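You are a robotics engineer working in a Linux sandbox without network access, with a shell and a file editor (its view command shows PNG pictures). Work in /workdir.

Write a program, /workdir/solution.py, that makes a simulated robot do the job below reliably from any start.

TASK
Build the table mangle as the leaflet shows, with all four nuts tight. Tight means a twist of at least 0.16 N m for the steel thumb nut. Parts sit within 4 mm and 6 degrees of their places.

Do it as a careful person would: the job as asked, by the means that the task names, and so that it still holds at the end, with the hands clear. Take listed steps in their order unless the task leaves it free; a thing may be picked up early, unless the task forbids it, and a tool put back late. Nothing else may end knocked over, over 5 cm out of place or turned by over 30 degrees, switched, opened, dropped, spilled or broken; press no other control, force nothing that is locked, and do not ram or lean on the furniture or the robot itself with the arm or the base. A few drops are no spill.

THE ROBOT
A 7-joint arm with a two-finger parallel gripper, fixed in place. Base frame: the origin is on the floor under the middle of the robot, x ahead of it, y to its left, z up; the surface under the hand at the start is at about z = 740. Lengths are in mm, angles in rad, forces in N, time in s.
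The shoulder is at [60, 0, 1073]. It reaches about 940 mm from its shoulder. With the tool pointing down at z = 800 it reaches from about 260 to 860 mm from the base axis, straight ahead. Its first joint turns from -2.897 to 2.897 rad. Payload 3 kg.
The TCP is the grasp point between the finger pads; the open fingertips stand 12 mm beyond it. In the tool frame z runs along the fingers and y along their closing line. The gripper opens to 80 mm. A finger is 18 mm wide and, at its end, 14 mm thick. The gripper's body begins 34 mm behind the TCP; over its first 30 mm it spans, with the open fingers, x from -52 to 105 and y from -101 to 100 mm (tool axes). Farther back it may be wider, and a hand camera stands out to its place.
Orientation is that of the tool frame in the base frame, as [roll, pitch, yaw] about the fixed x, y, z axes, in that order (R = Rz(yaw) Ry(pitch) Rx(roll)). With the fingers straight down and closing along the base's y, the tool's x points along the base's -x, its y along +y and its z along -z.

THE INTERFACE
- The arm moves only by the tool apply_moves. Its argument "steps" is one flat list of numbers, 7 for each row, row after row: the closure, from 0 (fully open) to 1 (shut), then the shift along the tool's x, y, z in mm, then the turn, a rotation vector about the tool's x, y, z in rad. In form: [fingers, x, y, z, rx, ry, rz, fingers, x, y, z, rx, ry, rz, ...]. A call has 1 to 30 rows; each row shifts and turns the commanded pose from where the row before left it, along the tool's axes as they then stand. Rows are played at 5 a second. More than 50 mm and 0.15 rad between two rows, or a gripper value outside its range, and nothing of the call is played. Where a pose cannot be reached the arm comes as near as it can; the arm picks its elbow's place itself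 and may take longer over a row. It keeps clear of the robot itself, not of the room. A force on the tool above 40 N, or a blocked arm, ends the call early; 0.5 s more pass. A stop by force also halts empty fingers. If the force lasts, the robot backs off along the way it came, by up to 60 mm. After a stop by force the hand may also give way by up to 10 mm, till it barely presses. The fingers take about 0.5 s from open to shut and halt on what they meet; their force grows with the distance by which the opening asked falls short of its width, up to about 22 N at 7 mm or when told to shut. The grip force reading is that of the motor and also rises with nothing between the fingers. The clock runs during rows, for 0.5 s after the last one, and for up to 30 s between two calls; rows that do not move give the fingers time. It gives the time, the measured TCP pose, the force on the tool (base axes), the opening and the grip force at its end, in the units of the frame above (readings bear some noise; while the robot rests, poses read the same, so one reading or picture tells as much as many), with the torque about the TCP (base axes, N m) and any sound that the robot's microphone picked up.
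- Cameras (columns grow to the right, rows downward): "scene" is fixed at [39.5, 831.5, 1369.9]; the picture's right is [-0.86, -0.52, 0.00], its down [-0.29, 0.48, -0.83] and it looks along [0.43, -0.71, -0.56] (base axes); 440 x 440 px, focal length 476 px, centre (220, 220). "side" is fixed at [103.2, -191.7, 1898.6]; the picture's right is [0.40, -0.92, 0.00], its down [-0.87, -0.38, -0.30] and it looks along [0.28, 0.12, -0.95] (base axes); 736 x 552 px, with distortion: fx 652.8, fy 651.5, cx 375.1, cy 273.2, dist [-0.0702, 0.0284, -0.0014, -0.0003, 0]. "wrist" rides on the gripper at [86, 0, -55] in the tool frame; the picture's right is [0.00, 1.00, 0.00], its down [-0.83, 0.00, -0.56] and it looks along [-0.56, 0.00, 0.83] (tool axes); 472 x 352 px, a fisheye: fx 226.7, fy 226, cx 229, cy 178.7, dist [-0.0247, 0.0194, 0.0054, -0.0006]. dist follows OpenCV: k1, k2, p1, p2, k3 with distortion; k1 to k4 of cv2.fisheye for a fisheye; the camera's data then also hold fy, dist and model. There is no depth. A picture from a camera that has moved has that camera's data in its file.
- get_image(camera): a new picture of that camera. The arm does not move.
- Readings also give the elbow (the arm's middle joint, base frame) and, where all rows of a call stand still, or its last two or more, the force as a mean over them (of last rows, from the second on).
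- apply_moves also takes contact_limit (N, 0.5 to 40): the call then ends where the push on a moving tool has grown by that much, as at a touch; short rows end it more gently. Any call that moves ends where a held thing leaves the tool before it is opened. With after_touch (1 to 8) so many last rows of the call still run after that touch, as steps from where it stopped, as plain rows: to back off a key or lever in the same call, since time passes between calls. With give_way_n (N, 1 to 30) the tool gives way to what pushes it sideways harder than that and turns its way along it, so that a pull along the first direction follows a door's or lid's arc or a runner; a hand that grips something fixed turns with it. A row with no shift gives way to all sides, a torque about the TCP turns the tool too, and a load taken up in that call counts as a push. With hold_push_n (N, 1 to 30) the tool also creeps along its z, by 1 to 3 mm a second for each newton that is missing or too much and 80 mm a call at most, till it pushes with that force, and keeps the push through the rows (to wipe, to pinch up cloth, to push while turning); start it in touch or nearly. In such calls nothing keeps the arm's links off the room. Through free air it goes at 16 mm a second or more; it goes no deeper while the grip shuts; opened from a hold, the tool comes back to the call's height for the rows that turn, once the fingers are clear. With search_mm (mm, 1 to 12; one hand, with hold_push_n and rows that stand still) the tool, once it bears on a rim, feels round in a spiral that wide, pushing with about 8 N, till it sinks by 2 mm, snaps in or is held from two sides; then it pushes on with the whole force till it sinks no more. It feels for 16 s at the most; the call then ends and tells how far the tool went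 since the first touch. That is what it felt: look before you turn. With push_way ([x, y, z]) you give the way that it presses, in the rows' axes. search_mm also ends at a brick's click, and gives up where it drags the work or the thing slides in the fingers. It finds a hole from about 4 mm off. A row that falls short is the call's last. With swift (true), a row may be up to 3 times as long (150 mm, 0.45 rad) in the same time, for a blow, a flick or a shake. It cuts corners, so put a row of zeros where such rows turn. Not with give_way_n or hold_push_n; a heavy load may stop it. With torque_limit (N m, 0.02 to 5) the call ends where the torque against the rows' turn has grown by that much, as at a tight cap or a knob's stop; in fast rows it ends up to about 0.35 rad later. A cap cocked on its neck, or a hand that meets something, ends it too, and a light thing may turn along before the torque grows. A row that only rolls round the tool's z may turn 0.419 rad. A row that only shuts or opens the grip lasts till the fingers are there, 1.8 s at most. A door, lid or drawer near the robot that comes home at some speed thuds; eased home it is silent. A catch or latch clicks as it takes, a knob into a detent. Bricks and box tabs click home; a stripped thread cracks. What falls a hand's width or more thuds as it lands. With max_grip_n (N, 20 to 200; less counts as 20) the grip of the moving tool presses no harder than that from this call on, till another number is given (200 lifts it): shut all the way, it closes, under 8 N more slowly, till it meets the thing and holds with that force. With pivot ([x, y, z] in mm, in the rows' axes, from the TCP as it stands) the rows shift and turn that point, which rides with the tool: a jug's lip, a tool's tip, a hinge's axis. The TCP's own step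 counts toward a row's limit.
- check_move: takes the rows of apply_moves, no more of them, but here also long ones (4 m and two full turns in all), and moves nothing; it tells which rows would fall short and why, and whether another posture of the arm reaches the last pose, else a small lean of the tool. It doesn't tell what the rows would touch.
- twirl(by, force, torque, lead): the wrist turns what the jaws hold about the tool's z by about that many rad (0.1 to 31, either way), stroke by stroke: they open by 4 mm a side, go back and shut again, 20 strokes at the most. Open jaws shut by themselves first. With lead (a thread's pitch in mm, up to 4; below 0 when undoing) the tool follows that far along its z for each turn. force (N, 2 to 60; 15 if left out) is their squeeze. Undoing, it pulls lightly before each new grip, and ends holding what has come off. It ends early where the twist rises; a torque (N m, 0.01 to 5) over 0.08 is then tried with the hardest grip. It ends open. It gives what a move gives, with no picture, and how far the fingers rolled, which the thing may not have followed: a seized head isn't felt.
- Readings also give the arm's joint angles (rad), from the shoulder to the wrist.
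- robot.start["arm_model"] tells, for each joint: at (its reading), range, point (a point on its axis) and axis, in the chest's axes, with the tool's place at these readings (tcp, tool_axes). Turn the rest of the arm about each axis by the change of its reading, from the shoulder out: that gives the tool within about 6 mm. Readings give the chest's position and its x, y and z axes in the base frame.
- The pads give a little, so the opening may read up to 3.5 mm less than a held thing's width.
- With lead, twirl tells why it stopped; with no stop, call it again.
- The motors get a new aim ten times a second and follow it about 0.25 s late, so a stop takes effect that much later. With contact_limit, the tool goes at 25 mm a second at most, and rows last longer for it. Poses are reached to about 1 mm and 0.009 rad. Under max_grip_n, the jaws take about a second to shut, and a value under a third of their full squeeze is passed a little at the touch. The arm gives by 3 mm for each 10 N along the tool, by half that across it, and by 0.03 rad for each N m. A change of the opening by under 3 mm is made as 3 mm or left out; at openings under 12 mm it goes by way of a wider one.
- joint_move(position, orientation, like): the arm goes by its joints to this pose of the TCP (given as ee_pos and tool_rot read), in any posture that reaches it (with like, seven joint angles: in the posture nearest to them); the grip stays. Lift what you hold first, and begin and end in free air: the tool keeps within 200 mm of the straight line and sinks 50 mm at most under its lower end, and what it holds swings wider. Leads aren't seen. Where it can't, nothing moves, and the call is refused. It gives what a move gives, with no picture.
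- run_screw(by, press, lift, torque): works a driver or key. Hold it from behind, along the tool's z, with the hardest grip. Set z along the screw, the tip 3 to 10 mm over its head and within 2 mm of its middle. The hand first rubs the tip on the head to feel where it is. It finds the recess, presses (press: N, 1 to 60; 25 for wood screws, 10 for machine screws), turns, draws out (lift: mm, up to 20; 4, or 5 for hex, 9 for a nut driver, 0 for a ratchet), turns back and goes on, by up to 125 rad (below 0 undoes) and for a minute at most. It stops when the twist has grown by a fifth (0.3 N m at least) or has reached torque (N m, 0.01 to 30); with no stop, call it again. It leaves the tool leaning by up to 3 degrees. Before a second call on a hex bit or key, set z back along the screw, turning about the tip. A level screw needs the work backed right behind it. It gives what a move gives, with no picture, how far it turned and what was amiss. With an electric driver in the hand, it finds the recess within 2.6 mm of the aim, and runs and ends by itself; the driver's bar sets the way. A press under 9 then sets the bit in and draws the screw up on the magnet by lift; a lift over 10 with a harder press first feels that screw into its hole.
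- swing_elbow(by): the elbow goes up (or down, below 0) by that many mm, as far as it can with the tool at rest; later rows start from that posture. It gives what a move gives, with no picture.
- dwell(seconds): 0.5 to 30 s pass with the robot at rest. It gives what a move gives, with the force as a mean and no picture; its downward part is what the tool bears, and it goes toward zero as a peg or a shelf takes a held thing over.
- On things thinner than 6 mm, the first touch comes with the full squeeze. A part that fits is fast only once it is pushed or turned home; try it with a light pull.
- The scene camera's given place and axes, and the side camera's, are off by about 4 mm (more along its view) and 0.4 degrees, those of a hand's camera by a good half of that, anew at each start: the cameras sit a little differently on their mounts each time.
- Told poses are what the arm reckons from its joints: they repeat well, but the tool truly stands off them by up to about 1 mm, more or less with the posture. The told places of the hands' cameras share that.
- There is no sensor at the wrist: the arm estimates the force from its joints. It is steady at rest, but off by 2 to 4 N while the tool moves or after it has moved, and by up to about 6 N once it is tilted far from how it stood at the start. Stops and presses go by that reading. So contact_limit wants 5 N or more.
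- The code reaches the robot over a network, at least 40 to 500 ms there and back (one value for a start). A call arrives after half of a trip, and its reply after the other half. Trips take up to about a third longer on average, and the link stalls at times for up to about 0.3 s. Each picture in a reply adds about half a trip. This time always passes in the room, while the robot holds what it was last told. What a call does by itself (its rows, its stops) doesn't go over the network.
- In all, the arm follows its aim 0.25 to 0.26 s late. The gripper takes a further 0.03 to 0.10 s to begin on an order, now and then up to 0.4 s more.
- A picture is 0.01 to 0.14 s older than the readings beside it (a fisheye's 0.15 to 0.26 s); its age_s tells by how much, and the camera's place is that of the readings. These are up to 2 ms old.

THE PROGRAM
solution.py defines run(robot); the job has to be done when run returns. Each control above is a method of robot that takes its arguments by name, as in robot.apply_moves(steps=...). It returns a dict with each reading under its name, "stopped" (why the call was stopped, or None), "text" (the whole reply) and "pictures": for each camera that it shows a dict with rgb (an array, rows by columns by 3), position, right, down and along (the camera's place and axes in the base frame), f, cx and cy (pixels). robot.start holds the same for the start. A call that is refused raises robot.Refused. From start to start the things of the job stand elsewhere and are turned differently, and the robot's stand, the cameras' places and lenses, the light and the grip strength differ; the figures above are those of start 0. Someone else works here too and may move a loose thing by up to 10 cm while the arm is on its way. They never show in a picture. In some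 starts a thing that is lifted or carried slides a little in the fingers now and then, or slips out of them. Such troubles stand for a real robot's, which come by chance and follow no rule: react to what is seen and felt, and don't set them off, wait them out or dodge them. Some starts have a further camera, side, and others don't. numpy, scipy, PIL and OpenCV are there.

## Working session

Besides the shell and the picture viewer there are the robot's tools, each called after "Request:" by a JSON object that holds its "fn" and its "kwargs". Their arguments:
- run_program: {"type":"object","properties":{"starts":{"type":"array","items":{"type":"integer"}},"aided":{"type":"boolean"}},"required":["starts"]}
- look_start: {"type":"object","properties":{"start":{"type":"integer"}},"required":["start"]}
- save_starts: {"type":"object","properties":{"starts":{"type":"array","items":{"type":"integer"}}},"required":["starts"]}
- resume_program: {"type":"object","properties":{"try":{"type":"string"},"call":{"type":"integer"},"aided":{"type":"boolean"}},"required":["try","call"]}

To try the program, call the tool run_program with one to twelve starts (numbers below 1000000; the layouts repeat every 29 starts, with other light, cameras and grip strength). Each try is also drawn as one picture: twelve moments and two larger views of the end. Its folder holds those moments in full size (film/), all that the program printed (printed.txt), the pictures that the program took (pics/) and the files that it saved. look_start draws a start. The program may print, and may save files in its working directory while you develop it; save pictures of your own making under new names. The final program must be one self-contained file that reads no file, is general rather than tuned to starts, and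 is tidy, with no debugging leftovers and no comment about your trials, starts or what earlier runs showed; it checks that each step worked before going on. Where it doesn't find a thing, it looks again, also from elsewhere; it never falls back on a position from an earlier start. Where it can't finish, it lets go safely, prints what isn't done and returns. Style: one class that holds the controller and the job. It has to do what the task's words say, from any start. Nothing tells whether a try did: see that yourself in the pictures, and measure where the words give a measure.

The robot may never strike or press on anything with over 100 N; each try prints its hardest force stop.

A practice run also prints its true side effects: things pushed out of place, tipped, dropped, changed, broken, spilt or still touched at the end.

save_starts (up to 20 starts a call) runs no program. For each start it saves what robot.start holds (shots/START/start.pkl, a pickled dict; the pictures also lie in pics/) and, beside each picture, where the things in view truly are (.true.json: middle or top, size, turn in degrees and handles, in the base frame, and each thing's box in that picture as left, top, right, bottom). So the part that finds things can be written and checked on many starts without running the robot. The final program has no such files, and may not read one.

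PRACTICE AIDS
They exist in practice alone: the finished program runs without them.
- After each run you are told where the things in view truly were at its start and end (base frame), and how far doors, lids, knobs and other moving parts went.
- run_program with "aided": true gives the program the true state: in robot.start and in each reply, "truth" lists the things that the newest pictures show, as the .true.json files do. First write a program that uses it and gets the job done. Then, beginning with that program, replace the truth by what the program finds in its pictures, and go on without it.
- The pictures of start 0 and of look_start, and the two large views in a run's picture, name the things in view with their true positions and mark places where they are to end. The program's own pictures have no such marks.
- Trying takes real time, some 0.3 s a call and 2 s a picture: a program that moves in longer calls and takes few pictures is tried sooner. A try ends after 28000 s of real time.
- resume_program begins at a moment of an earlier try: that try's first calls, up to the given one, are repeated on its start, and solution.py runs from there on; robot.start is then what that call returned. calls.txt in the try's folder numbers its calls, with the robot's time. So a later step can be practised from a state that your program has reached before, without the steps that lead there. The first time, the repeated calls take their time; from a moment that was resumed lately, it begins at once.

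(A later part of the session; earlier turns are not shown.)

Request:
{"fn": "run_program", "kwargs": {"starts": [435,438,441,445,450,451,452,455,456,459,460,463], "aided": true}}

```text
start 435: the program ran to its end; ended at 1875 s after 747 calls; force stops 0; side effects: none; picture: runs/033_start435/film.png
truly, at the start (base frame, mm): black bearing middle [589.0, 192.0, 752.0], turned -75.0 degrees; black bearing middle [492.0, 327.0, 752.0], turned -17.0 degrees; cream bearing middle [396.0, 352.0, 760.0], turned 100.0 degrees; cream bearing middle [290.0, 344.0, 760.0], turned 75.0 degrees; pressure pad middle [494.0, 507.0, 747.0], turned -97.0 degrees; pressure pad middle [579.0, 405.0, 747.0], turned -86.0 degrees; brass bridge middle [371.0, 447.0, 745.0], turned 117.0 degrees; brass bridge middle [360.0, 263.0, 745.0], turned -12.0 degrees; red buffer middle [421.0, 209.0, 749.0], turned 2.0 degrees; red buffer middle [423.0, 265.0, 749.0], turned -19.0 degrees; red buffer middle [376.0, 12.0, 749.0], turned 0.0 degrees; red buffer middle [297.0, 240.0, 749.0], turned -108.0 degrees; crank roller middle [506.0, -276.0, 784.0], turned -90.0 degrees; plain roller middle [484.0, -386.0, 784.0], turned -90.0 degrees; drip pan middle [299.0, 116.0, 749.0], turned -87.0 degrees; feed board middle [365.0, -122.0, 747.0], turned -84.0 degrees
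truly, at the end (base frame, mm): black bearing middle [494.0, -110.0, 792.0], turned -90.0 degrees; black bearing middle [495.0, 110.0, 792.0], turned -90.0 degrees; cream bearing middle [495.0, 111.0, 825.0], turned 90.0 degrees; cream bearing middle [494.0, -110.0, 825.0], turned -90.0 degrees; pressure pad middle [495.0, -110.0, 852.0], turned -90.0 degrees; pressure pad middle [494.0, 110.0, 852.0], turned -90.0 degrees; brass bridge middle [493.0, -110.0, 882.0], turned 90.0 degrees; brass bridge middle [493.0, 110.0, 882.0], turned -90.0 degrees; red buffer middle [468.0, -110.0, 868.0], turned -69.0 degrees; red buffer middle [468.0, 110.0, 868.0], turned -79.0 degrees; red buffer middle [519.0, -110.0, 868.0], turned -114.0 degrees; red buffer middle [520.0, 110.0, 868.0], turned -174.0 degrees; crank roller middle [494.0, -23.0, 798.0], turned 180.0 degrees; plain roller middle [495.0, 1.0, 838.0], turned 0.0 degrees; drip pan middle [494.0, -1.0, 761.0], turned -90.0 degrees; feed board middle [439.0, 0.0, 809.0], turned 90.0 degrees
calls | 747 | real 1761 cpu 103 | [744] Done

start 438: the program ran to its end; ended at 1874 s after 650 calls; force stops 0; side effects: none; picture: runs/033_start438/film.png
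truly, at the start (base frame, mm): black bearing middle [727.0, 141.0, 752.0], turned 63.0 degrees; black bearing middle [548.0, 454.0, 752.0], turned 114.0 degrees; cream bearing middle [726.0, -46.0, 760.0], turned -170.0 degrees; cream bearing middle [412.0, 242.0, 760.0], turned 83.0 degrees; pressure pad middle [427.0, 457.0, 747.0], turned -53.0 degrees; pressure pad middle [733.0, 289.0, 747.0], turned -125.0 degrees; brass bridge middle [574.0, 270.0, 745.0], turned 112.0 degrees; brass bridge middle [671.0, 481.0, 745.0], turned -100.0 degrees; red buffer middle [544.0, 332.0, 749.0], turned 86.0 degrees; red buffer middle [363.0, -2.0, 749.0], turned -14.0 degrees; red buffer middle [645.0, 226.0, 749.0], turned -62.0 degrees; red buffer middle [405.0, 315.0, 749.0], turned 141.0 degrees; crank roller middle [606.0, -326.0, 784.0], turned -90.0 degrees; plain roller middle [584.0, -436.0, 784.0], turned -90.0 degrees; drip pan middle [452.0, 59.0, 749.0], turned 113.0 degrees; feed board middle [433.0, -130.0, 747.0], turned 44.0 degrees
truly, at the end (base frame, mm): black bearing middle [593.0, -160.0, 792.0], turned 90.0 degrees; black bearing middle [594.0, 60.0, 792.0], turned 90.0 degrees; cream bearing middle [595.0, -160.0, 825.0], turned 90.0 degrees; cream bearing middle [594.0, 60.0, 825.0], turned 90.0 degrees; pressure pad middle [594.0, 60.0, 852.0], turned -90.0 degrees; pressure pad middle [595.0, -160.0, 852.0], turned -90.0 degrees; brass bridge middle [594.0, 60.0, 882.0], turned 90.0 degrees; brass bridge middle [594.0, -160.0, 882.0], turned -90.0 degrees; red buffer middle [568.0, 60.0, 868.0], turned 27.0 degrees; red buffer middle [621.0, -160.0, 868.0], turned -23.0 degrees; red buffer middle [569.0, -160.0, 868.0], turned -106.0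 degrees; red buffer middle [621.0, 61.0, 868.0], turned 77.0 degrees; crank roller middle [594.0, -73.0, 798.0], turned 180.0 degrees; plain roller middle [595.0, -49.0, 838.0], turned 0.0 degrees; drip pan middle [595.0, -50.0, 761.0], turned 90.0 degrees; feed board middle [538.0, -51.0, 809.0], turned 90.0 degrees
calls | 650 | real 1705 cpu 104 | [647] Done

start 441: the program ran to its end; ended at 1893 s after 683 calls; force stops 0; side effects: none; picture: runs/033_start441/film.png
truly, at the start (base frame, mm): black bearing middle [32.0, 745.0, 752.0], turned 40.0 degrees; black bearing middle [242.0, 490.0, 752.0], turned -26.0 degrees; cream bearing middle [363.0, 528.0, 760.0], turned 82.0 degrees; cream bearing middle [81.0, 462.0, 760.0], turned 51.0 degrees; pressure pad middle [89.0, 612.0, 747.0], turned -107.0 degrees; pressure pad middle [-57.0, 711.0, 747.0], turned -73.0 degrees; brass bridge middle [288.0, 624.0, 745.0], turned 25.0 degrees; brass bridge middle [166.0, 807.0, 745.0], turned 65.0 degrees; red buffer middle [235.0, 572.0, 749.0], turned -57.0 degrees; red buffer middle [-36.0, 560.0, 749.0], turned 59.0 degrees; red buffer middle [148.0, 639.0, 749.0], turned 97.0 degrees; red buffer middle [60.0, 397.0, 749.0], turned -93.0 degrees; crank roller middle [588.0, 198.0, 784.0], turned -45.0 degrees; plain roller middle [651.0, 105.0, 784.0], turned -45.0 degrees; drip pan middle [205.0, 345.0, 749.0], turned -48.0 degrees; feed board middle [322.0, 178.0, 747.0], turned -36.0 degrees
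truly, at the end (base frame, mm): black bearing middle [463.0, 307.0, 792.0], turned -45.0 degrees; black bearing middle [307.0, 463.0, 792.0], turned 135.0 degrees; cream bearing middle [307.0, 462.0, 825.0], turned 135.0 degrees; cream bearing middle [463.0, 307.0, 825.0], turned -45.0 degrees; pressure pad middle [306.0, 462.0, 852.0], turned 135.0 degrees; pressure pad middle [462.0, 307.0, 852.0], turned 135.0 degrees; brass bridge middle [306.0, 462.0, 882.0], turned -45.0 degrees; brass bridge middle [462.0, 306.0, 882.0], turned -45.0 degrees; red buffer middle [481.0, 325.0, 868.0], turned -109.0 degrees; red buffer middle [289.0, 444.0, 868.0], turned -21.0 degrees; red buffer middle [325.0, 481.0, 868.0], turned 38.0 degrees; red buffer middle [444.0, 288.0, 868.0], turned -161.0 degrees; crank roller middle [401.0, 369.0, 798.0], turned -135.0 degrees; plain roller middle [385.0, 385.0, 838.0], turned 45.0 degrees; drip pan middle [385.0, 385.0, 761.0], turned -45.0 degrees; feed board middle [346.0, 345.0, 809.0], turned -45.0 degrees
calls | 683 | real 1733 cpu 90 | [680] Done

start 445: the program ran to its end; ended at 1827 s after 736 calls; force stops 0; side effects: none; picture: runs/033_start445/film.png
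truly, at the start (base frame, mm): black bearing middle [119.0, 514.0, 752.0], turned 152.0 degrees; black bearing middle [-151.0, 594.0, 752.0], turned 126.0 degrees; cream bearing middle [146.0, 326.0, 760.0], turned -18.0 degrees; cream bearing middle [-11.0, 483.0, 760.0], turned 47.0 degrees; pressure pad middle [223.0, 610.0, 747.0], turned -4.0 degrees; pressure pad middle [13.0, 672.0, 747.0], turned -97.0 degrees; brass bridge middle [8.0, 392.0, 745.0], turned 88.0 degrees; brass bridge middle [-141.0, 464.0, 745.0], turned 24.0 degrees; red buffer middle [181.0, 523.0, 749.0], turned -93.0 degrees; red buffer middle [-125.0, 274.0, 749.0], turned -173.0 degrees; red buffer middle [159.0, 250.0, 749.0], turned -103.0 degrees; red buffer middle [62.0, 283.0, 749.0], turned -163.0 degrees; crank roller middle [626.0, 506.0, 784.0], turned 0.0 degrees; plain roller middle [736.0, 484.0, 784.0], turned 0.0 degrees; drip pan middle [262.0, 324.0, 749.0], turned 101.0 degrees; feed board middle [439.0, 339.0, 747.0], turned -175.0 degrees
truly, at the end (base frame, mm): black bearing middle [240.0, 495.0, 792.0], turned -180.0 degrees; black bearing middle [460.0, 493.0, 792.0], turned -1.0 degrees; cream bearing middle [461.0, 494.0, 825.0], turned 0.0 degrees; cream bearing middle [240.0, 494.0, 825.0], turned 0.0 degrees; pressure pad middle [461.0, 494.0, 852.0], turned 180.0 degrees; pressure pad middle [240.0, 493.0, 852.0], turned 180.0 degrees; brass bridge middle [460.0, 493.0, 882.0], turned 0.0 degrees; brass bridge middle [240.0, 493.0, 882.0], turned 0.0 degrees; red buffer middle [240.0, 519.0, 868.0], turned 22.0 degrees; red buffer middle [239.0, 468.0, 868.0], turned 157.0 degrees; red buffer middle [460.0, 468.0, 868.0], turned -101.0 degrees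; red buffer middle [460.0, 521.0, 868.0], turned -174.0 degrees; crank roller middle [372.0, 494.0, 798.0], turned -90.0 degrees; plain roller middle [352.0, 494.0, 838.0], turned -90.0 degrees; drip pan middle [350.0, 495.0, 761.0], turned 0.0 degrees; feed board middle [439.0, 339.0, 747.0], turned -175.0 degrees
calls | 736 | real 1687 cpu 150 | Gave up: the thumb nut cannot be taken up. | Not built in: thumb nut, feed board

start 450: the program ran to its end; ended at 1878 s after 702 calls; force stops 0; side effects: none; picture: runs/033_start450/film.png
truly, at the start (base frame, mm): black bearing middle [553.0, 411.0, 752.0], turned -72.0 degrees; black bearing middle [186.0, 663.0, 752.0], turned -9.0 degrees; cream bearing middle [54.0, 504.0, 760.0], turned 52.0 degrees; cream bearing middle [164.0, 393.0, 760.0], turned 147.0 degrees; pressure pad middle [363.0, 777.0, 747.0], turned -152.0 degrees; pressure pad middle [232.0, 470.0, 747.0], turned 46.0 degrees; brass bridge middle [122.0, 605.0, 745.0], turned 76.0 degrees; brass bridge middle [-59.0, 559.0, 745.0], turned -120.0 degrees; red buffer middle [165.0, 538.0, 749.0], turned 112.0 degrees; red buffer middle [57.0, 390.0, 749.0], turned 14.0 degrees; red buffer middle [282.0, 531.0, 749.0], turned 78.0 degrees; red buffer middle [447.0, 554.0, 749.0], turned 17.0 degrees; crank roller middle [659.0, 127.0, 784.0], turned -45.0 degrees; plain roller middle [721.0, 34.0, 784.0], turned -45.0 degrees; drip pan middle [269.0, 273.0, 749.0], turned -26.0 degrees; feed board middle [417.0, 121.0, 747.0], turned -37.0 degrees
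truly, at the end (base frame, mm): black bearing middle [534.0, 236.0, 792.0], turned -45.0 degrees; black bearing middle [377.0, 391.0, 792.0], turned -45.0 degrees; cream bearing middle [377.0, 392.0, 825.0], turned -45.0 degrees; cream bearing middle [533.0, 236.0, 825.0], turned 135.0 degrees; pressure pad middle [532.0, 236.0, 852.0], turned 135.0 degrees; pressure pad middle [377.0, 392.0, 852.0], turned -45.0 degrees; brass bridge middle [533.0, 235.0, 882.0], turned -45.0 degrees; brass bridge middle [377.0, 392.0, 882.0], turned 136.0 degrees; red buffer middle [514.0, 217.0, 868.0], turned 58.0 degrees; red buffer middle [551.0, 254.0, 868.0], turned -60.0 degrees; red buffer middle [360.0, 373.0, 868.0], turned 33.0 degrees; red buffer middle [396.0, 410.0, 868.0], turned -17.0 degrees; crank roller middle [471.0, 298.0, 798.0], turned -135.0 degrees; plain roller middle [455.0, 316.0, 838.0], turned 45.0 degrees; drip pan middle [456.0, 314.0, 761.0], turned -45.0 degrees; feed board middle [417.0, 121.0, 747.0], turned -37.0 degrees
calls | 702 | real 1757 cpu 195 | Gave up: the thumb nut cannot be taken up. | Not built in: thumb nut, feed board

start 451: the program ran to its end; ended at 2085 s after 698 calls; force stops 0; side effects: none; picture: runs/033_start451/film.png
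truly, at the start (base frame, mm): black bearing middle [109.0, 478.0, 752.0], turned 163.0 degrees; black bearing middle [512.0, 407.0, 752.0], turned 62.0 degrees; cream bearing middle [244.0, 821.0, 760.0], turned 54.0 degrees; cream bearing middle [165.0, 601.0, 760.0], turned -88.0 degrees; pressure pad middle [333.0, 724.0, 747.0], turned -177.0 degrees; pressure pad middle [323.0, 609.0, 747.0], turned 140.0 degrees; brass bridge middle [-51.0, 697.0, 745.0], turned 81.0 degrees; brass bridge middle [86.0, 694.0, 745.0], turned -35.0 degrees; red buffer middle [100.0, 833.0, 749.0], turned -81.0 degrees; red buffer middle [-23.0, 592.0, 749.0], turned -111.0 degrees; red buffer middle [37.0, 518.0, 749.0], turned -48.0 degrees; red buffer middle [204.0, 475.0, 749.0], turned -81.0 degrees; crank roller middle [588.0, 198.0, 784.0], turned -45.0 degrees; plain roller middle [651.0, 105.0, 784.0], turned -45.0 degrees; drip pan middle [203.0, 351.0, 749.0], turned -29.0 degrees; feed board middle [373.0, 89.0, 747.0], turned -57.0 degrees
truly, at the end (base frame, mm): black bearing middle [307.0, 463.0, 792.0], turned 135.0 degrees; black bearing middle [462.0, 307.0, 792.0], turned -45.0 degrees; cream bearing middle [463.0, 307.0, 825.0], turned -45.0 degrees; cream bearing middle [307.0, 463.0, 825.0], turned 135.0 degrees; pressure pad middle [306.0, 462.0, 852.0], turned -45.0 degrees; pressure pad middle [462.0, 307.0, 852.0], turned 135.0 degrees; brass bridge middle [307.0, 463.0, 882.0], turned -45.0 degrees; brass bridge middle [462.0, 306.0, 882.0], turned -45.0 degrees; red buffer middle [481.0, 326.0, 868.0], turned -153.0 degrees; red buffer middle [289.0, 444.0, 868.0], turned 169.0 degrees; red buffer middle [325.0, 482.0, 868.0], turned -114.0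 degrees; red buffer middle [444.0, 288.0, 868.0], turned -159.0 degrees; crank roller middle [400.0, 369.0, 798.0], turned -135.0 degrees; plain roller middle [385.0, 386.0, 838.0], turned 45.0 degrees; drip pan middle [385.0, 384.0, 761.0], turned -45.0 degrees; feed board middle [346.0, 346.0, 809.0], turned -45.0 degrees
calls | 698 | real 1776 cpu 104 | [695] Done

start 452: the program ran to its end; ended at 2074 s after 764 calls; force stops 0; side effects: none; picture: runs/033_start452/film.png
truly, at the start (base frame, mm): black bearing middle [350.0, 302.0, 752.0], turned -79.0 degrees; black bearing middle [645.0, 214.0, 752.0], turned -82.0 degrees; cream bearing middle [661.0, 71.0, 760.0], turned -160.0 degrees; cream bearing middle [512.0, 273.0, 760.0], turned 103.0 degrees; pressure pad middle [564.0, 389.0, 747.0], turned 20.0 degrees; pressure pad middle [641.0, 332.0, 747.0], turned -41.0 degrees; brass bridge middle [446.0, 513.0, 745.0], turned -178.0 degrees; brass bridge middle [476.0, 333.0, 745.0], turned 109.0 degrees; red buffer middle [463.0, 408.0, 749.0], turned 22.0 degrees; red buffer middle [354.0, 388.0, 749.0], turned -174.0 degrees; red buffer middle [317.0, 240.0, 749.0], turned -140.0 degrees; red buffer middle [318.0, 80.0, 749.0], turned 105.0 degrees; crank roller middle [556.0, -226.0, 784.0], turned -90.0 degrees; plain roller middle [534.0, -336.0, 784.0], turned -90.0 degrees; drip pan middle [402.0, 151.0, 749.0], turned 100.0 degrees; feed board middle [380.0, -46.0, 747.0], turned -99.0 degrees
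truly, at the end (base frame, mm): black bearing middle [544.0, 161.0, 792.0], turned -90.0 degrees; black bearing middle [544.0, -60.0, 792.0], turned -90.0 degrees; cream bearing middle [544.0, 160.0, 825.0], turned 90.0 degrees; cream bearing middle [544.0, -60.0, 825.0], turned -90.0 degrees; pressure pad middle [544.0, -60.0, 852.0], turned -90.0 degrees; pressure pad middle [543.0, 160.0, 852.0], turned -91.0 degrees; brass bridge middle [543.0, 160.0, 882.0], turned 90.0 degrees; brass bridge middle [543.0, -60.0, 882.0], turned 90.0 degrees; red buffer middle [519.0, -60.0, 868.0], turned -45.0 degrees; red buffer middle [518.0, 160.0, 868.0], turned 112.0 degrees; red buffer middle [570.0, 159.0, 868.0], turned 157.0 degrees; red buffer middle [570.0, -60.0, 868.0], turned 59.0 degrees; crank roller middle [544.0, 27.0, 798.0], turned 180.0 degrees; plain roller middle [545.0, 51.0, 838.0], turned 0.0 degrees; drip pan middle [544.0, 50.0, 761.0], turned -90.0 degrees; feed board middle [490.0, 50.0, 809.0], turned -90.0 degrees
calls | 764 | real 1895 cpu 109 | [761] Done

start 455: the program ran to its end; ended at 1812 s after 638 calls; force stops 0; side effects: none; picture: runs/033_start455/film.png
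truly, at the start (base frame, mm): black bearing middle [318.0, 571.0, 752.0], turned -18.0 degrees; black bearing middle [118.0, 599.0, 752.0], turned 86.0 degrees; cream bearing middle [356.0, 758.0, 760.0], turned 12.0 degrees; cream bearing middle [114.0, 776.0, 760.0], turned 92.0 degrees; pressure pad middle [28.0, 689.0, 747.0], turned 122.0 degrees; pressure pad middle [272.0, 789.0, 747.0], turned -52.0 degrees; brass bridge middle [185.0, 653.0, 745.0], turned 23.0 degrees; brass bridge middle [193.0, 527.0, 745.0], turned 54.0 degrees; red buffer middle [319.0, 428.0, 749.0], turned -36.0 degrees; red buffer middle [481.0, 337.0, 749.0], turned 174.0 degrees; red buffer middle [416.0, 694.0, 749.0], turned 76.0 degrees; red buffer middle [293.0, 467.0, 749.0], turned -78.0 degrees; crank roller middle [730.0, 269.0, 784.0], turned -45.0 degrees; plain roller middle [792.0, 175.0, 784.0], turned -45.0 degrees; drip pan middle [385.0, 309.0, 749.0], turned -42.0 degrees; feed board middle [587.0, 258.0, 747.0], turned 48.0 degrees
truly, at the end (base frame, mm): black bearing middle [448.0, 533.0, 792.0], turned -45.0 degrees; black bearing middle [604.0, 378.0, 792.0], turned -46.0 degrees; cream bearing middle [604.0, 378.0, 825.0], turned -46.0 degrees; cream bearing middle [449.0, 534.0, 825.0], turned -45.0 degrees; pressure pad middle [448.0, 532.0, 852.0], turned 135.0 degrees; pressure pad middle [604.0, 377.0, 852.0], turned -45.0 degrees; brass bridge middle [447.0, 533.0, 882.0], turned -45.0 degrees; brass bridge middle [604.0, 377.0, 882.0], turned -45.0 degrees; red buffer middle [430.0, 514.0, 868.0], turned -70.0 degrees; red buffer middle [623.0, 395.0, 868.0], turned -148.0 degrees; red buffer middle [585.0, 359.0, 868.0], turned 28.0 degrees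; red buffer middle [467.0, 551.0, 868.0], turned -121.0 degrees; crank roller middle [542.0, 440.0, 798.0], turned -135.0 degrees; plain roller middle [527.0, 456.0, 838.0], turned 45.0 degrees; drip pan middle [526.0, 456.0, 761.0], turned -45.0 degrees; feed board middle [488.0, 416.0, 809.0], turned 135.0 degrees
calls | 638 | real 1579 cpu 76 | [635] Done

start 456: the program ran to its end; ended at 1930 s after 713 calls; force stops 0; side effects: none; picture: runs/033_start456/film.png
truly, at the start (base frame, mm): black bearing middle [410.0, 405.0, 752.0], turned 171.0 degrees; black bearing middle [672.0, 81.0, 752.0], turned -34.0 degrees; cream bearing middle [637.0, 368.0, 760.0], turned 149.0 degrees; cream bearing middle [520.0, 318.0, 760.0], turned -25.0 degrees; pressure pad middle [660.0, 201.0, 747.0], turned -1.0 degrees; pressure pad middle [539.0, 607.0, 747.0], turned -116.0 degrees; brass bridge middle [349.0, 471.0, 745.0], turned 171.0 degrees; brass bridge middle [728.0, 488.0, 745.0], turned 27.0 degrees; red buffer middle [573.0, 261.0, 749.0], turned -179.0 degrees; red buffer middle [442.0, 524.0, 749.0], turned -6.0 degrees; red buffer middle [512.0, 396.0, 749.0], turned 51.0 degrees; red buffer middle [458.0, 310.0, 749.0], turned 38.0 degrees; crank roller middle [556.0, -226.0, 784.0], turned -90.0 degrees; plain roller middle [534.0, -336.0, 784.0], turned -90.0 degrees; drip pan middle [395.0, 156.0, 749.0], turned -79.0 degrees; feed board middle [508.0, -137.0, 747.0], turned -178.0 degrees
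truly, at the end (base frame, mm): black bearing middle [544.0, 161.0, 792.0], turned 90.0 degrees; black bearing middle [544.0, -60.0, 792.0], turned -90.0 degrees; cream bearing middle [544.0, 161.0, 825.0], turned 90.0 degrees; cream bearing middle [545.0, -60.0, 825.0], turned -90.0 degrees; pressure pad middle [543.0, -59.0, 852.0], turned -90.0 degrees; pressure pad middle [543.0, 161.0, 852.0], turned 90.0 degrees; brass bridge middle [543.0, 161.0, 882.0], turned 90.0 degrees; brass bridge middle [543.0, -60.0, 882.0], turned -90.0 degrees; red buffer middle [570.0, -59.0, 868.0], turned 138.0 degrees; red buffer middle [518.0, 161.0, 868.0], turned -81.0 degrees; red buffer middle [518.0, -59.0, 868.0], turned -22.0 degrees; red buffer middle [570.0, 160.0, 868.0], turned -23.0 degrees; crank roller middle [544.0, 30.0, 798.0], turned 180.0 degrees; plain roller middle [545.0, 51.0, 838.0], turned 0.0 degrees; drip pan middle [544.0, 50.0, 761.0], turned 90.0 degrees; feed board middle [489.0, 49.0, 809.0], turned -90.0 degrees
calls | 713 | real 1659 cpu 100 | [710] Done

start 459: the program ran to its end; ended at 1846 s after 755 calls; force stops 1, the hardest at 40 N; side effects: none; picture: runs/033_start459/film.png
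truly, at the start (base frame, mm): black bearing middle [523.0, 405.0, 752.0], turned 152.0 degrees; black bearing middle [630.0, -53.0, 752.0], turned 93.0 degrees; cream bearing middle [467.0, 182.0, 760.0], turned -165.0 degrees; cream bearing middle [522.0, 481.0, 760.0], turned 76.0 degrees; pressure pad middle [550.0, 213.0, 747.0], turned -11.0 degrees; pressure pad middle [727.0, 279.0, 747.0], turned 64.0 degrees; brass bridge middle [306.0, 208.0, 745.0], turned -52.0 degrees; brass bridge middle [377.0, 324.0, 745.0], turned -113.0 degrees; red buffer middle [381.0, 261.0, 749.0], turned -39.0 degrees; red buffer middle [560.0, 129.0, 749.0], turned 49.0 degrees; red buffer middle [635.0, 160.0, 749.0], turned -106.0 degrees; red buffer middle [398.0, 485.0, 749.0], turned 129.0 degrees; crank roller middle [506.0, -326.0, 784.0], turned -90.0 degrees; plain roller middle [484.0, -436.0, 784.0], turned -90.0 degrees; drip pan middle [317.0, 42.0, 749.0], turned -82.0 degrees; feed board middle [304.0, -194.0, 747.0], turned 81.0 degrees
truly, at the end (base frame, mm): black bearing middle [494.0, 61.0, 792.0], turned 90.0 degrees; black bearing middle [494.0, -161.0, 792.0], turned 90.0 degrees; cream bearing middle [495.0, -161.0, 825.0], turned 90.0 degrees; cream bearing middle [494.0, 61.0, 825.0], turned 90.0 degrees; pressure pad middle [494.0, 60.0, 852.0], turned -90.0 degrees; pressure pad middle [494.0, -159.0, 852.0], turned 90.0 degrees; brass bridge middle [494.0, 60.0, 882.0], turned -90.0 degrees; brass bridge middle [494.0, -160.0, 882.0], turned 90.0 degrees; red buffer middle [468.0, -159.0, 868.0], turned -115.0 degrees; red buffer middle [520.0, -159.0, 868.0], turned -11.0 degrees; red buffer middle [469.0, 60.0, 868.0], turned -145.0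 degrees; red buffer middle [520.0, 59.0, 868.0], turned 54.0 degrees; crank roller middle [493.0, -74.0, 798.0], turned -180.0 degrees; plain roller middle [495.0, -49.0, 838.0], turned 0.0 degrees; drip pan middle [494.0, -50.0, 761.0], turned -90.0 degrees; feed board middle [439.0, -51.0, 809.0], turned -90.0 degrees
calls | 755 | real 1662 cpu 110 | [752] Done

start 460: the program ran to its end; ended at 1956 s after 667 calls; force stops 0; side effects: none; picture: runs/033_start460/film.png
truly, at the start (base frame, mm): black bearing middle [577.0, 476.0, 752.0], turned 15.0 degrees; black bearing middle [385.0, 745.0, 752.0], turned -119.0 degrees; cream bearing middle [196.0, 485.0, 760.0], turned -16.0 degrees; cream bearing middle [120.0, 438.0, 760.0], turned -132.0 degrees; pressure pad middle [278.0, 816.0, 747.0], turned -167.0 degrees; pressure pad middle [201.0, 745.0, 747.0], turned -21.0 degrees; brass bridge middle [500.0, 501.0, 745.0], turned 132.0 degrees; brass bridge middle [265.0, 580.0, 745.0], turned -166.0 degrees; red buffer middle [148.0, 617.0, 749.0], turned 141.0 degrees; red buffer middle [177.0, 663.0, 749.0], turned -91.0 degrees; red buffer middle [473.0, 583.0, 749.0], turned 97.0 degrees; red buffer middle [108.0, 751.0, 749.0], turned 6.0 degrees; crank roller middle [659.0, 198.0, 784.0], turned -45.0 degrees; plain roller middle [721.0, 105.0, 784.0], turned -45.0 degrees; drip pan middle [275.0, 353.0, 749.0], turned -45.0 degrees; feed board middle [417.0, 181.0, 747.0], turned 141.0 degrees
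truly, at the end (base frame, mm): black bearing middle [377.0, 463.0, 792.0], turned -45.0 degrees; black bearing middle [533.0, 307.0, 792.0], turned -45.0 degrees; cream bearing middle [378.0, 462.0, 825.0], turned -45.0 degrees; cream bearing middle [534.0, 306.0, 825.0], turned 135.0 degrees; pressure pad middle [533.0, 306.0, 852.0], turned 135.0 degrees; pressure pad middle [377.0, 462.0, 852.0], turned -45.0 degrees; brass bridge middle [532.0, 307.0, 882.0], turned -45.0 degrees; brass bridge middle [377.0, 461.0, 882.0], turned 135.0 degrees; red buffer middle [396.0, 481.0, 868.0], turned 80.0 degrees; red buffer middle [515.0, 288.0, 868.0], turned -150.0 degrees; red buffer middle [552.0, 326.0, 868.0], turned 67.0 degrees; red buffer middle [359.0, 445.0, 868.0], turned -60.0 degrees; crank roller middle [471.0, 368.0, 798.0], turned -135.0 degrees; plain roller middle [455.0, 385.0, 838.0], turned 45.0 degrees; drip pan middle [456.0, 384.0, 761.0], turned 135.0 degrees; feed board middle [416.0, 346.0, 809.0], turned -45.0 degrees
calls | 667 | real 1694 cpu 85 | [664] Done

start 463: the program ran to its end; ended at 2329 s after 1016 calls; force stops 5, the hardest at 48 N; side effects: none; picture: runs/033_start463/film.png
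truly, at the start (base frame, mm): black bearing middle [718.0, -65.0, 752.0], turned 135.0 degrees; black bearing middle [692.0, -250.0, 752.0], turned -104.0 degrees; cream bearing middle [626.0, -340.0, 760.0], turned -98.0 degrees; cream bearing middle [572.0, -453.0, 760.0], turned -37.0 degrees; pressure pad middle [833.0, -130.0, 747.0], turned -138.0 degrees; pressure pad middle [826.0, -255.0, 747.0], turned -113.0 degrees; brass bridge middle [510.0, -240.0, 745.0], turned 80.0 degrees; brass bridge middle [583.0, -64.0, 745.0], turned 75.0 degrees; red buffer middle [480.0, -66.0, 749.0], turned 63.0 degrees; red buffer middle [557.0, -195.0, 749.0], turned -119.0 degrees; red buffer middle [662.0, -125.0, 749.0], turned -59.0 degrees; red buffer middle [599.0, -158.0, 749.0], turned -157.0 degrees; crank roller middle [233.0, -624.0, 784.0], turned -135.0 degrees; plain roller middle [140.0, -686.0, 784.0], turned -135.0 degrees; drip pan middle [420.0, -180.0, 749.0], turned -145.0 degrees; feed board middle [255.0, -367.0, 747.0], turned -129.0 degrees
truly, at the end (base frame, mm): black bearing middle [342.0, -498.0, 792.0], turned -135.0 degrees; black bearing middle [498.0, -343.0, 792.0], turned -135.0 degrees; cream bearing middle [497.0, -342.0, 825.0], turned -135.0 degrees; cream bearing middle [342.0, -498.0, 825.0], turned -135.0 degrees; pressure pad middle [498.0, -342.0, 852.0], turned -135.0 degrees; pressure pad middle [342.0, -497.0, 852.0], turned -135.0 degrees; brass bridge middle [342.0, -497.0, 882.0], turned 45.0 degrees; brass bridge middle [498.0, -341.0, 882.0], turned 45.0 degrees; red buffer middle [516.0, -360.0, 868.0], turned 1.0 degrees; red buffer middle [360.0, -516.0, 868.0], turned -156.0 degrees; red buffer middle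 [480.0, -324.0, 868.0], turned -113.0 degrees; red buffer middle [324.0, -479.0, 868.0], turned 157.0 degrees; crank roller middle [405.0, -436.0, 798.0], turned -45.0 degrees; plain roller middle [420.0, -421.0, 838.0], turned -45.0 degrees; drip pan middle [420.0, -421.0, 761.0], turned -135.0 degrees; feed board middle [381.0, -381.0, 809.0], turned -135.0 degrees
calls | 1016 | real 2121 cpu 193 | [1013] Done
```

```bash
cd /workdir; ls runs | tail -15; for r in runs/033*; do echo $r; awk '/STEP/{k=$3" "$4" "$5} /SETBACK/{print $1,k,substr($0,index($0,"SETBACK")+8,70)}' $r/log.txt | uniq -f1 -c; done
```

```text
031_start431
031_start434
032_start331
033_start435
033_start438
033_start441
033_start445
033_start450
033_start451
033_start452
033_start455
033_start456
033_start459
033_start460
033_start463
runs/033_start435
      1 [437] 12 red buffer stopped in row 7: the held thing left the tool; the commanded pose is 
      1 [487] 12 red buffer the red buffer is not where it was
runs/033_start438
runs/033_start441
runs/033_start445
      1 [59] 0 black bearing the pressure pad is not where it was
     10 [670] 18 thumb nut the thumb nut cannot be taken up
runs/033_start450
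      1 [62] 0 black bearing the thumb nut is not where it was
      1 [262] 7 pressure pad stopped in row 4: the held thing left the tool; the commanded pose is 
      1 [483] 14 brass bridge stopped in row 24: the held thing left the tool; the commanded pose is
     10 [636] 18 thumb nut the thumb nut cannot be taken up
runs/033_start451
runs/033_start452
      1 [86] 0 black bearing stopped in row 7: the held thing left the tool; the commanded pose is 
      1 [575] 16 thumb nut stopped in row 5: the held thing left the tool; the commanded pose is 
runs/033_start455
      1 [85] 1 black bearing the black bearing is not where it was
runs/033_start456
runs/033_start459
      1 [208] 4 cream bearing stopped in row 5: the held thing left the tool; the commanded pose is 
      1 [540] 14 brass bridge stopped in row 16: the held thing left the tool; the commanded pose is
runs/033_start460
runs/033_start463
      2 [181] 1 black bearing the fingers met something at the black bearing
      1 [198] 1 black bearing stopped in row 2: the force on the tool passed its limit at 47 N (the 
      1 [206] 1 black bearing stopped in row 2: the force on the tool passed its limit at 48 N (the 
      1 [214] 1 black bearing stopped in row 2: the force on the tool passed its limit at 47 N (the 
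      1 [222] 1 black bearing stopped in row 2: the force on the tool passed its limit at 45 N (the 
      1 [265] 1 black bearing stopped in row 7: the force on the tool passed its limit at 40 N (the 
```

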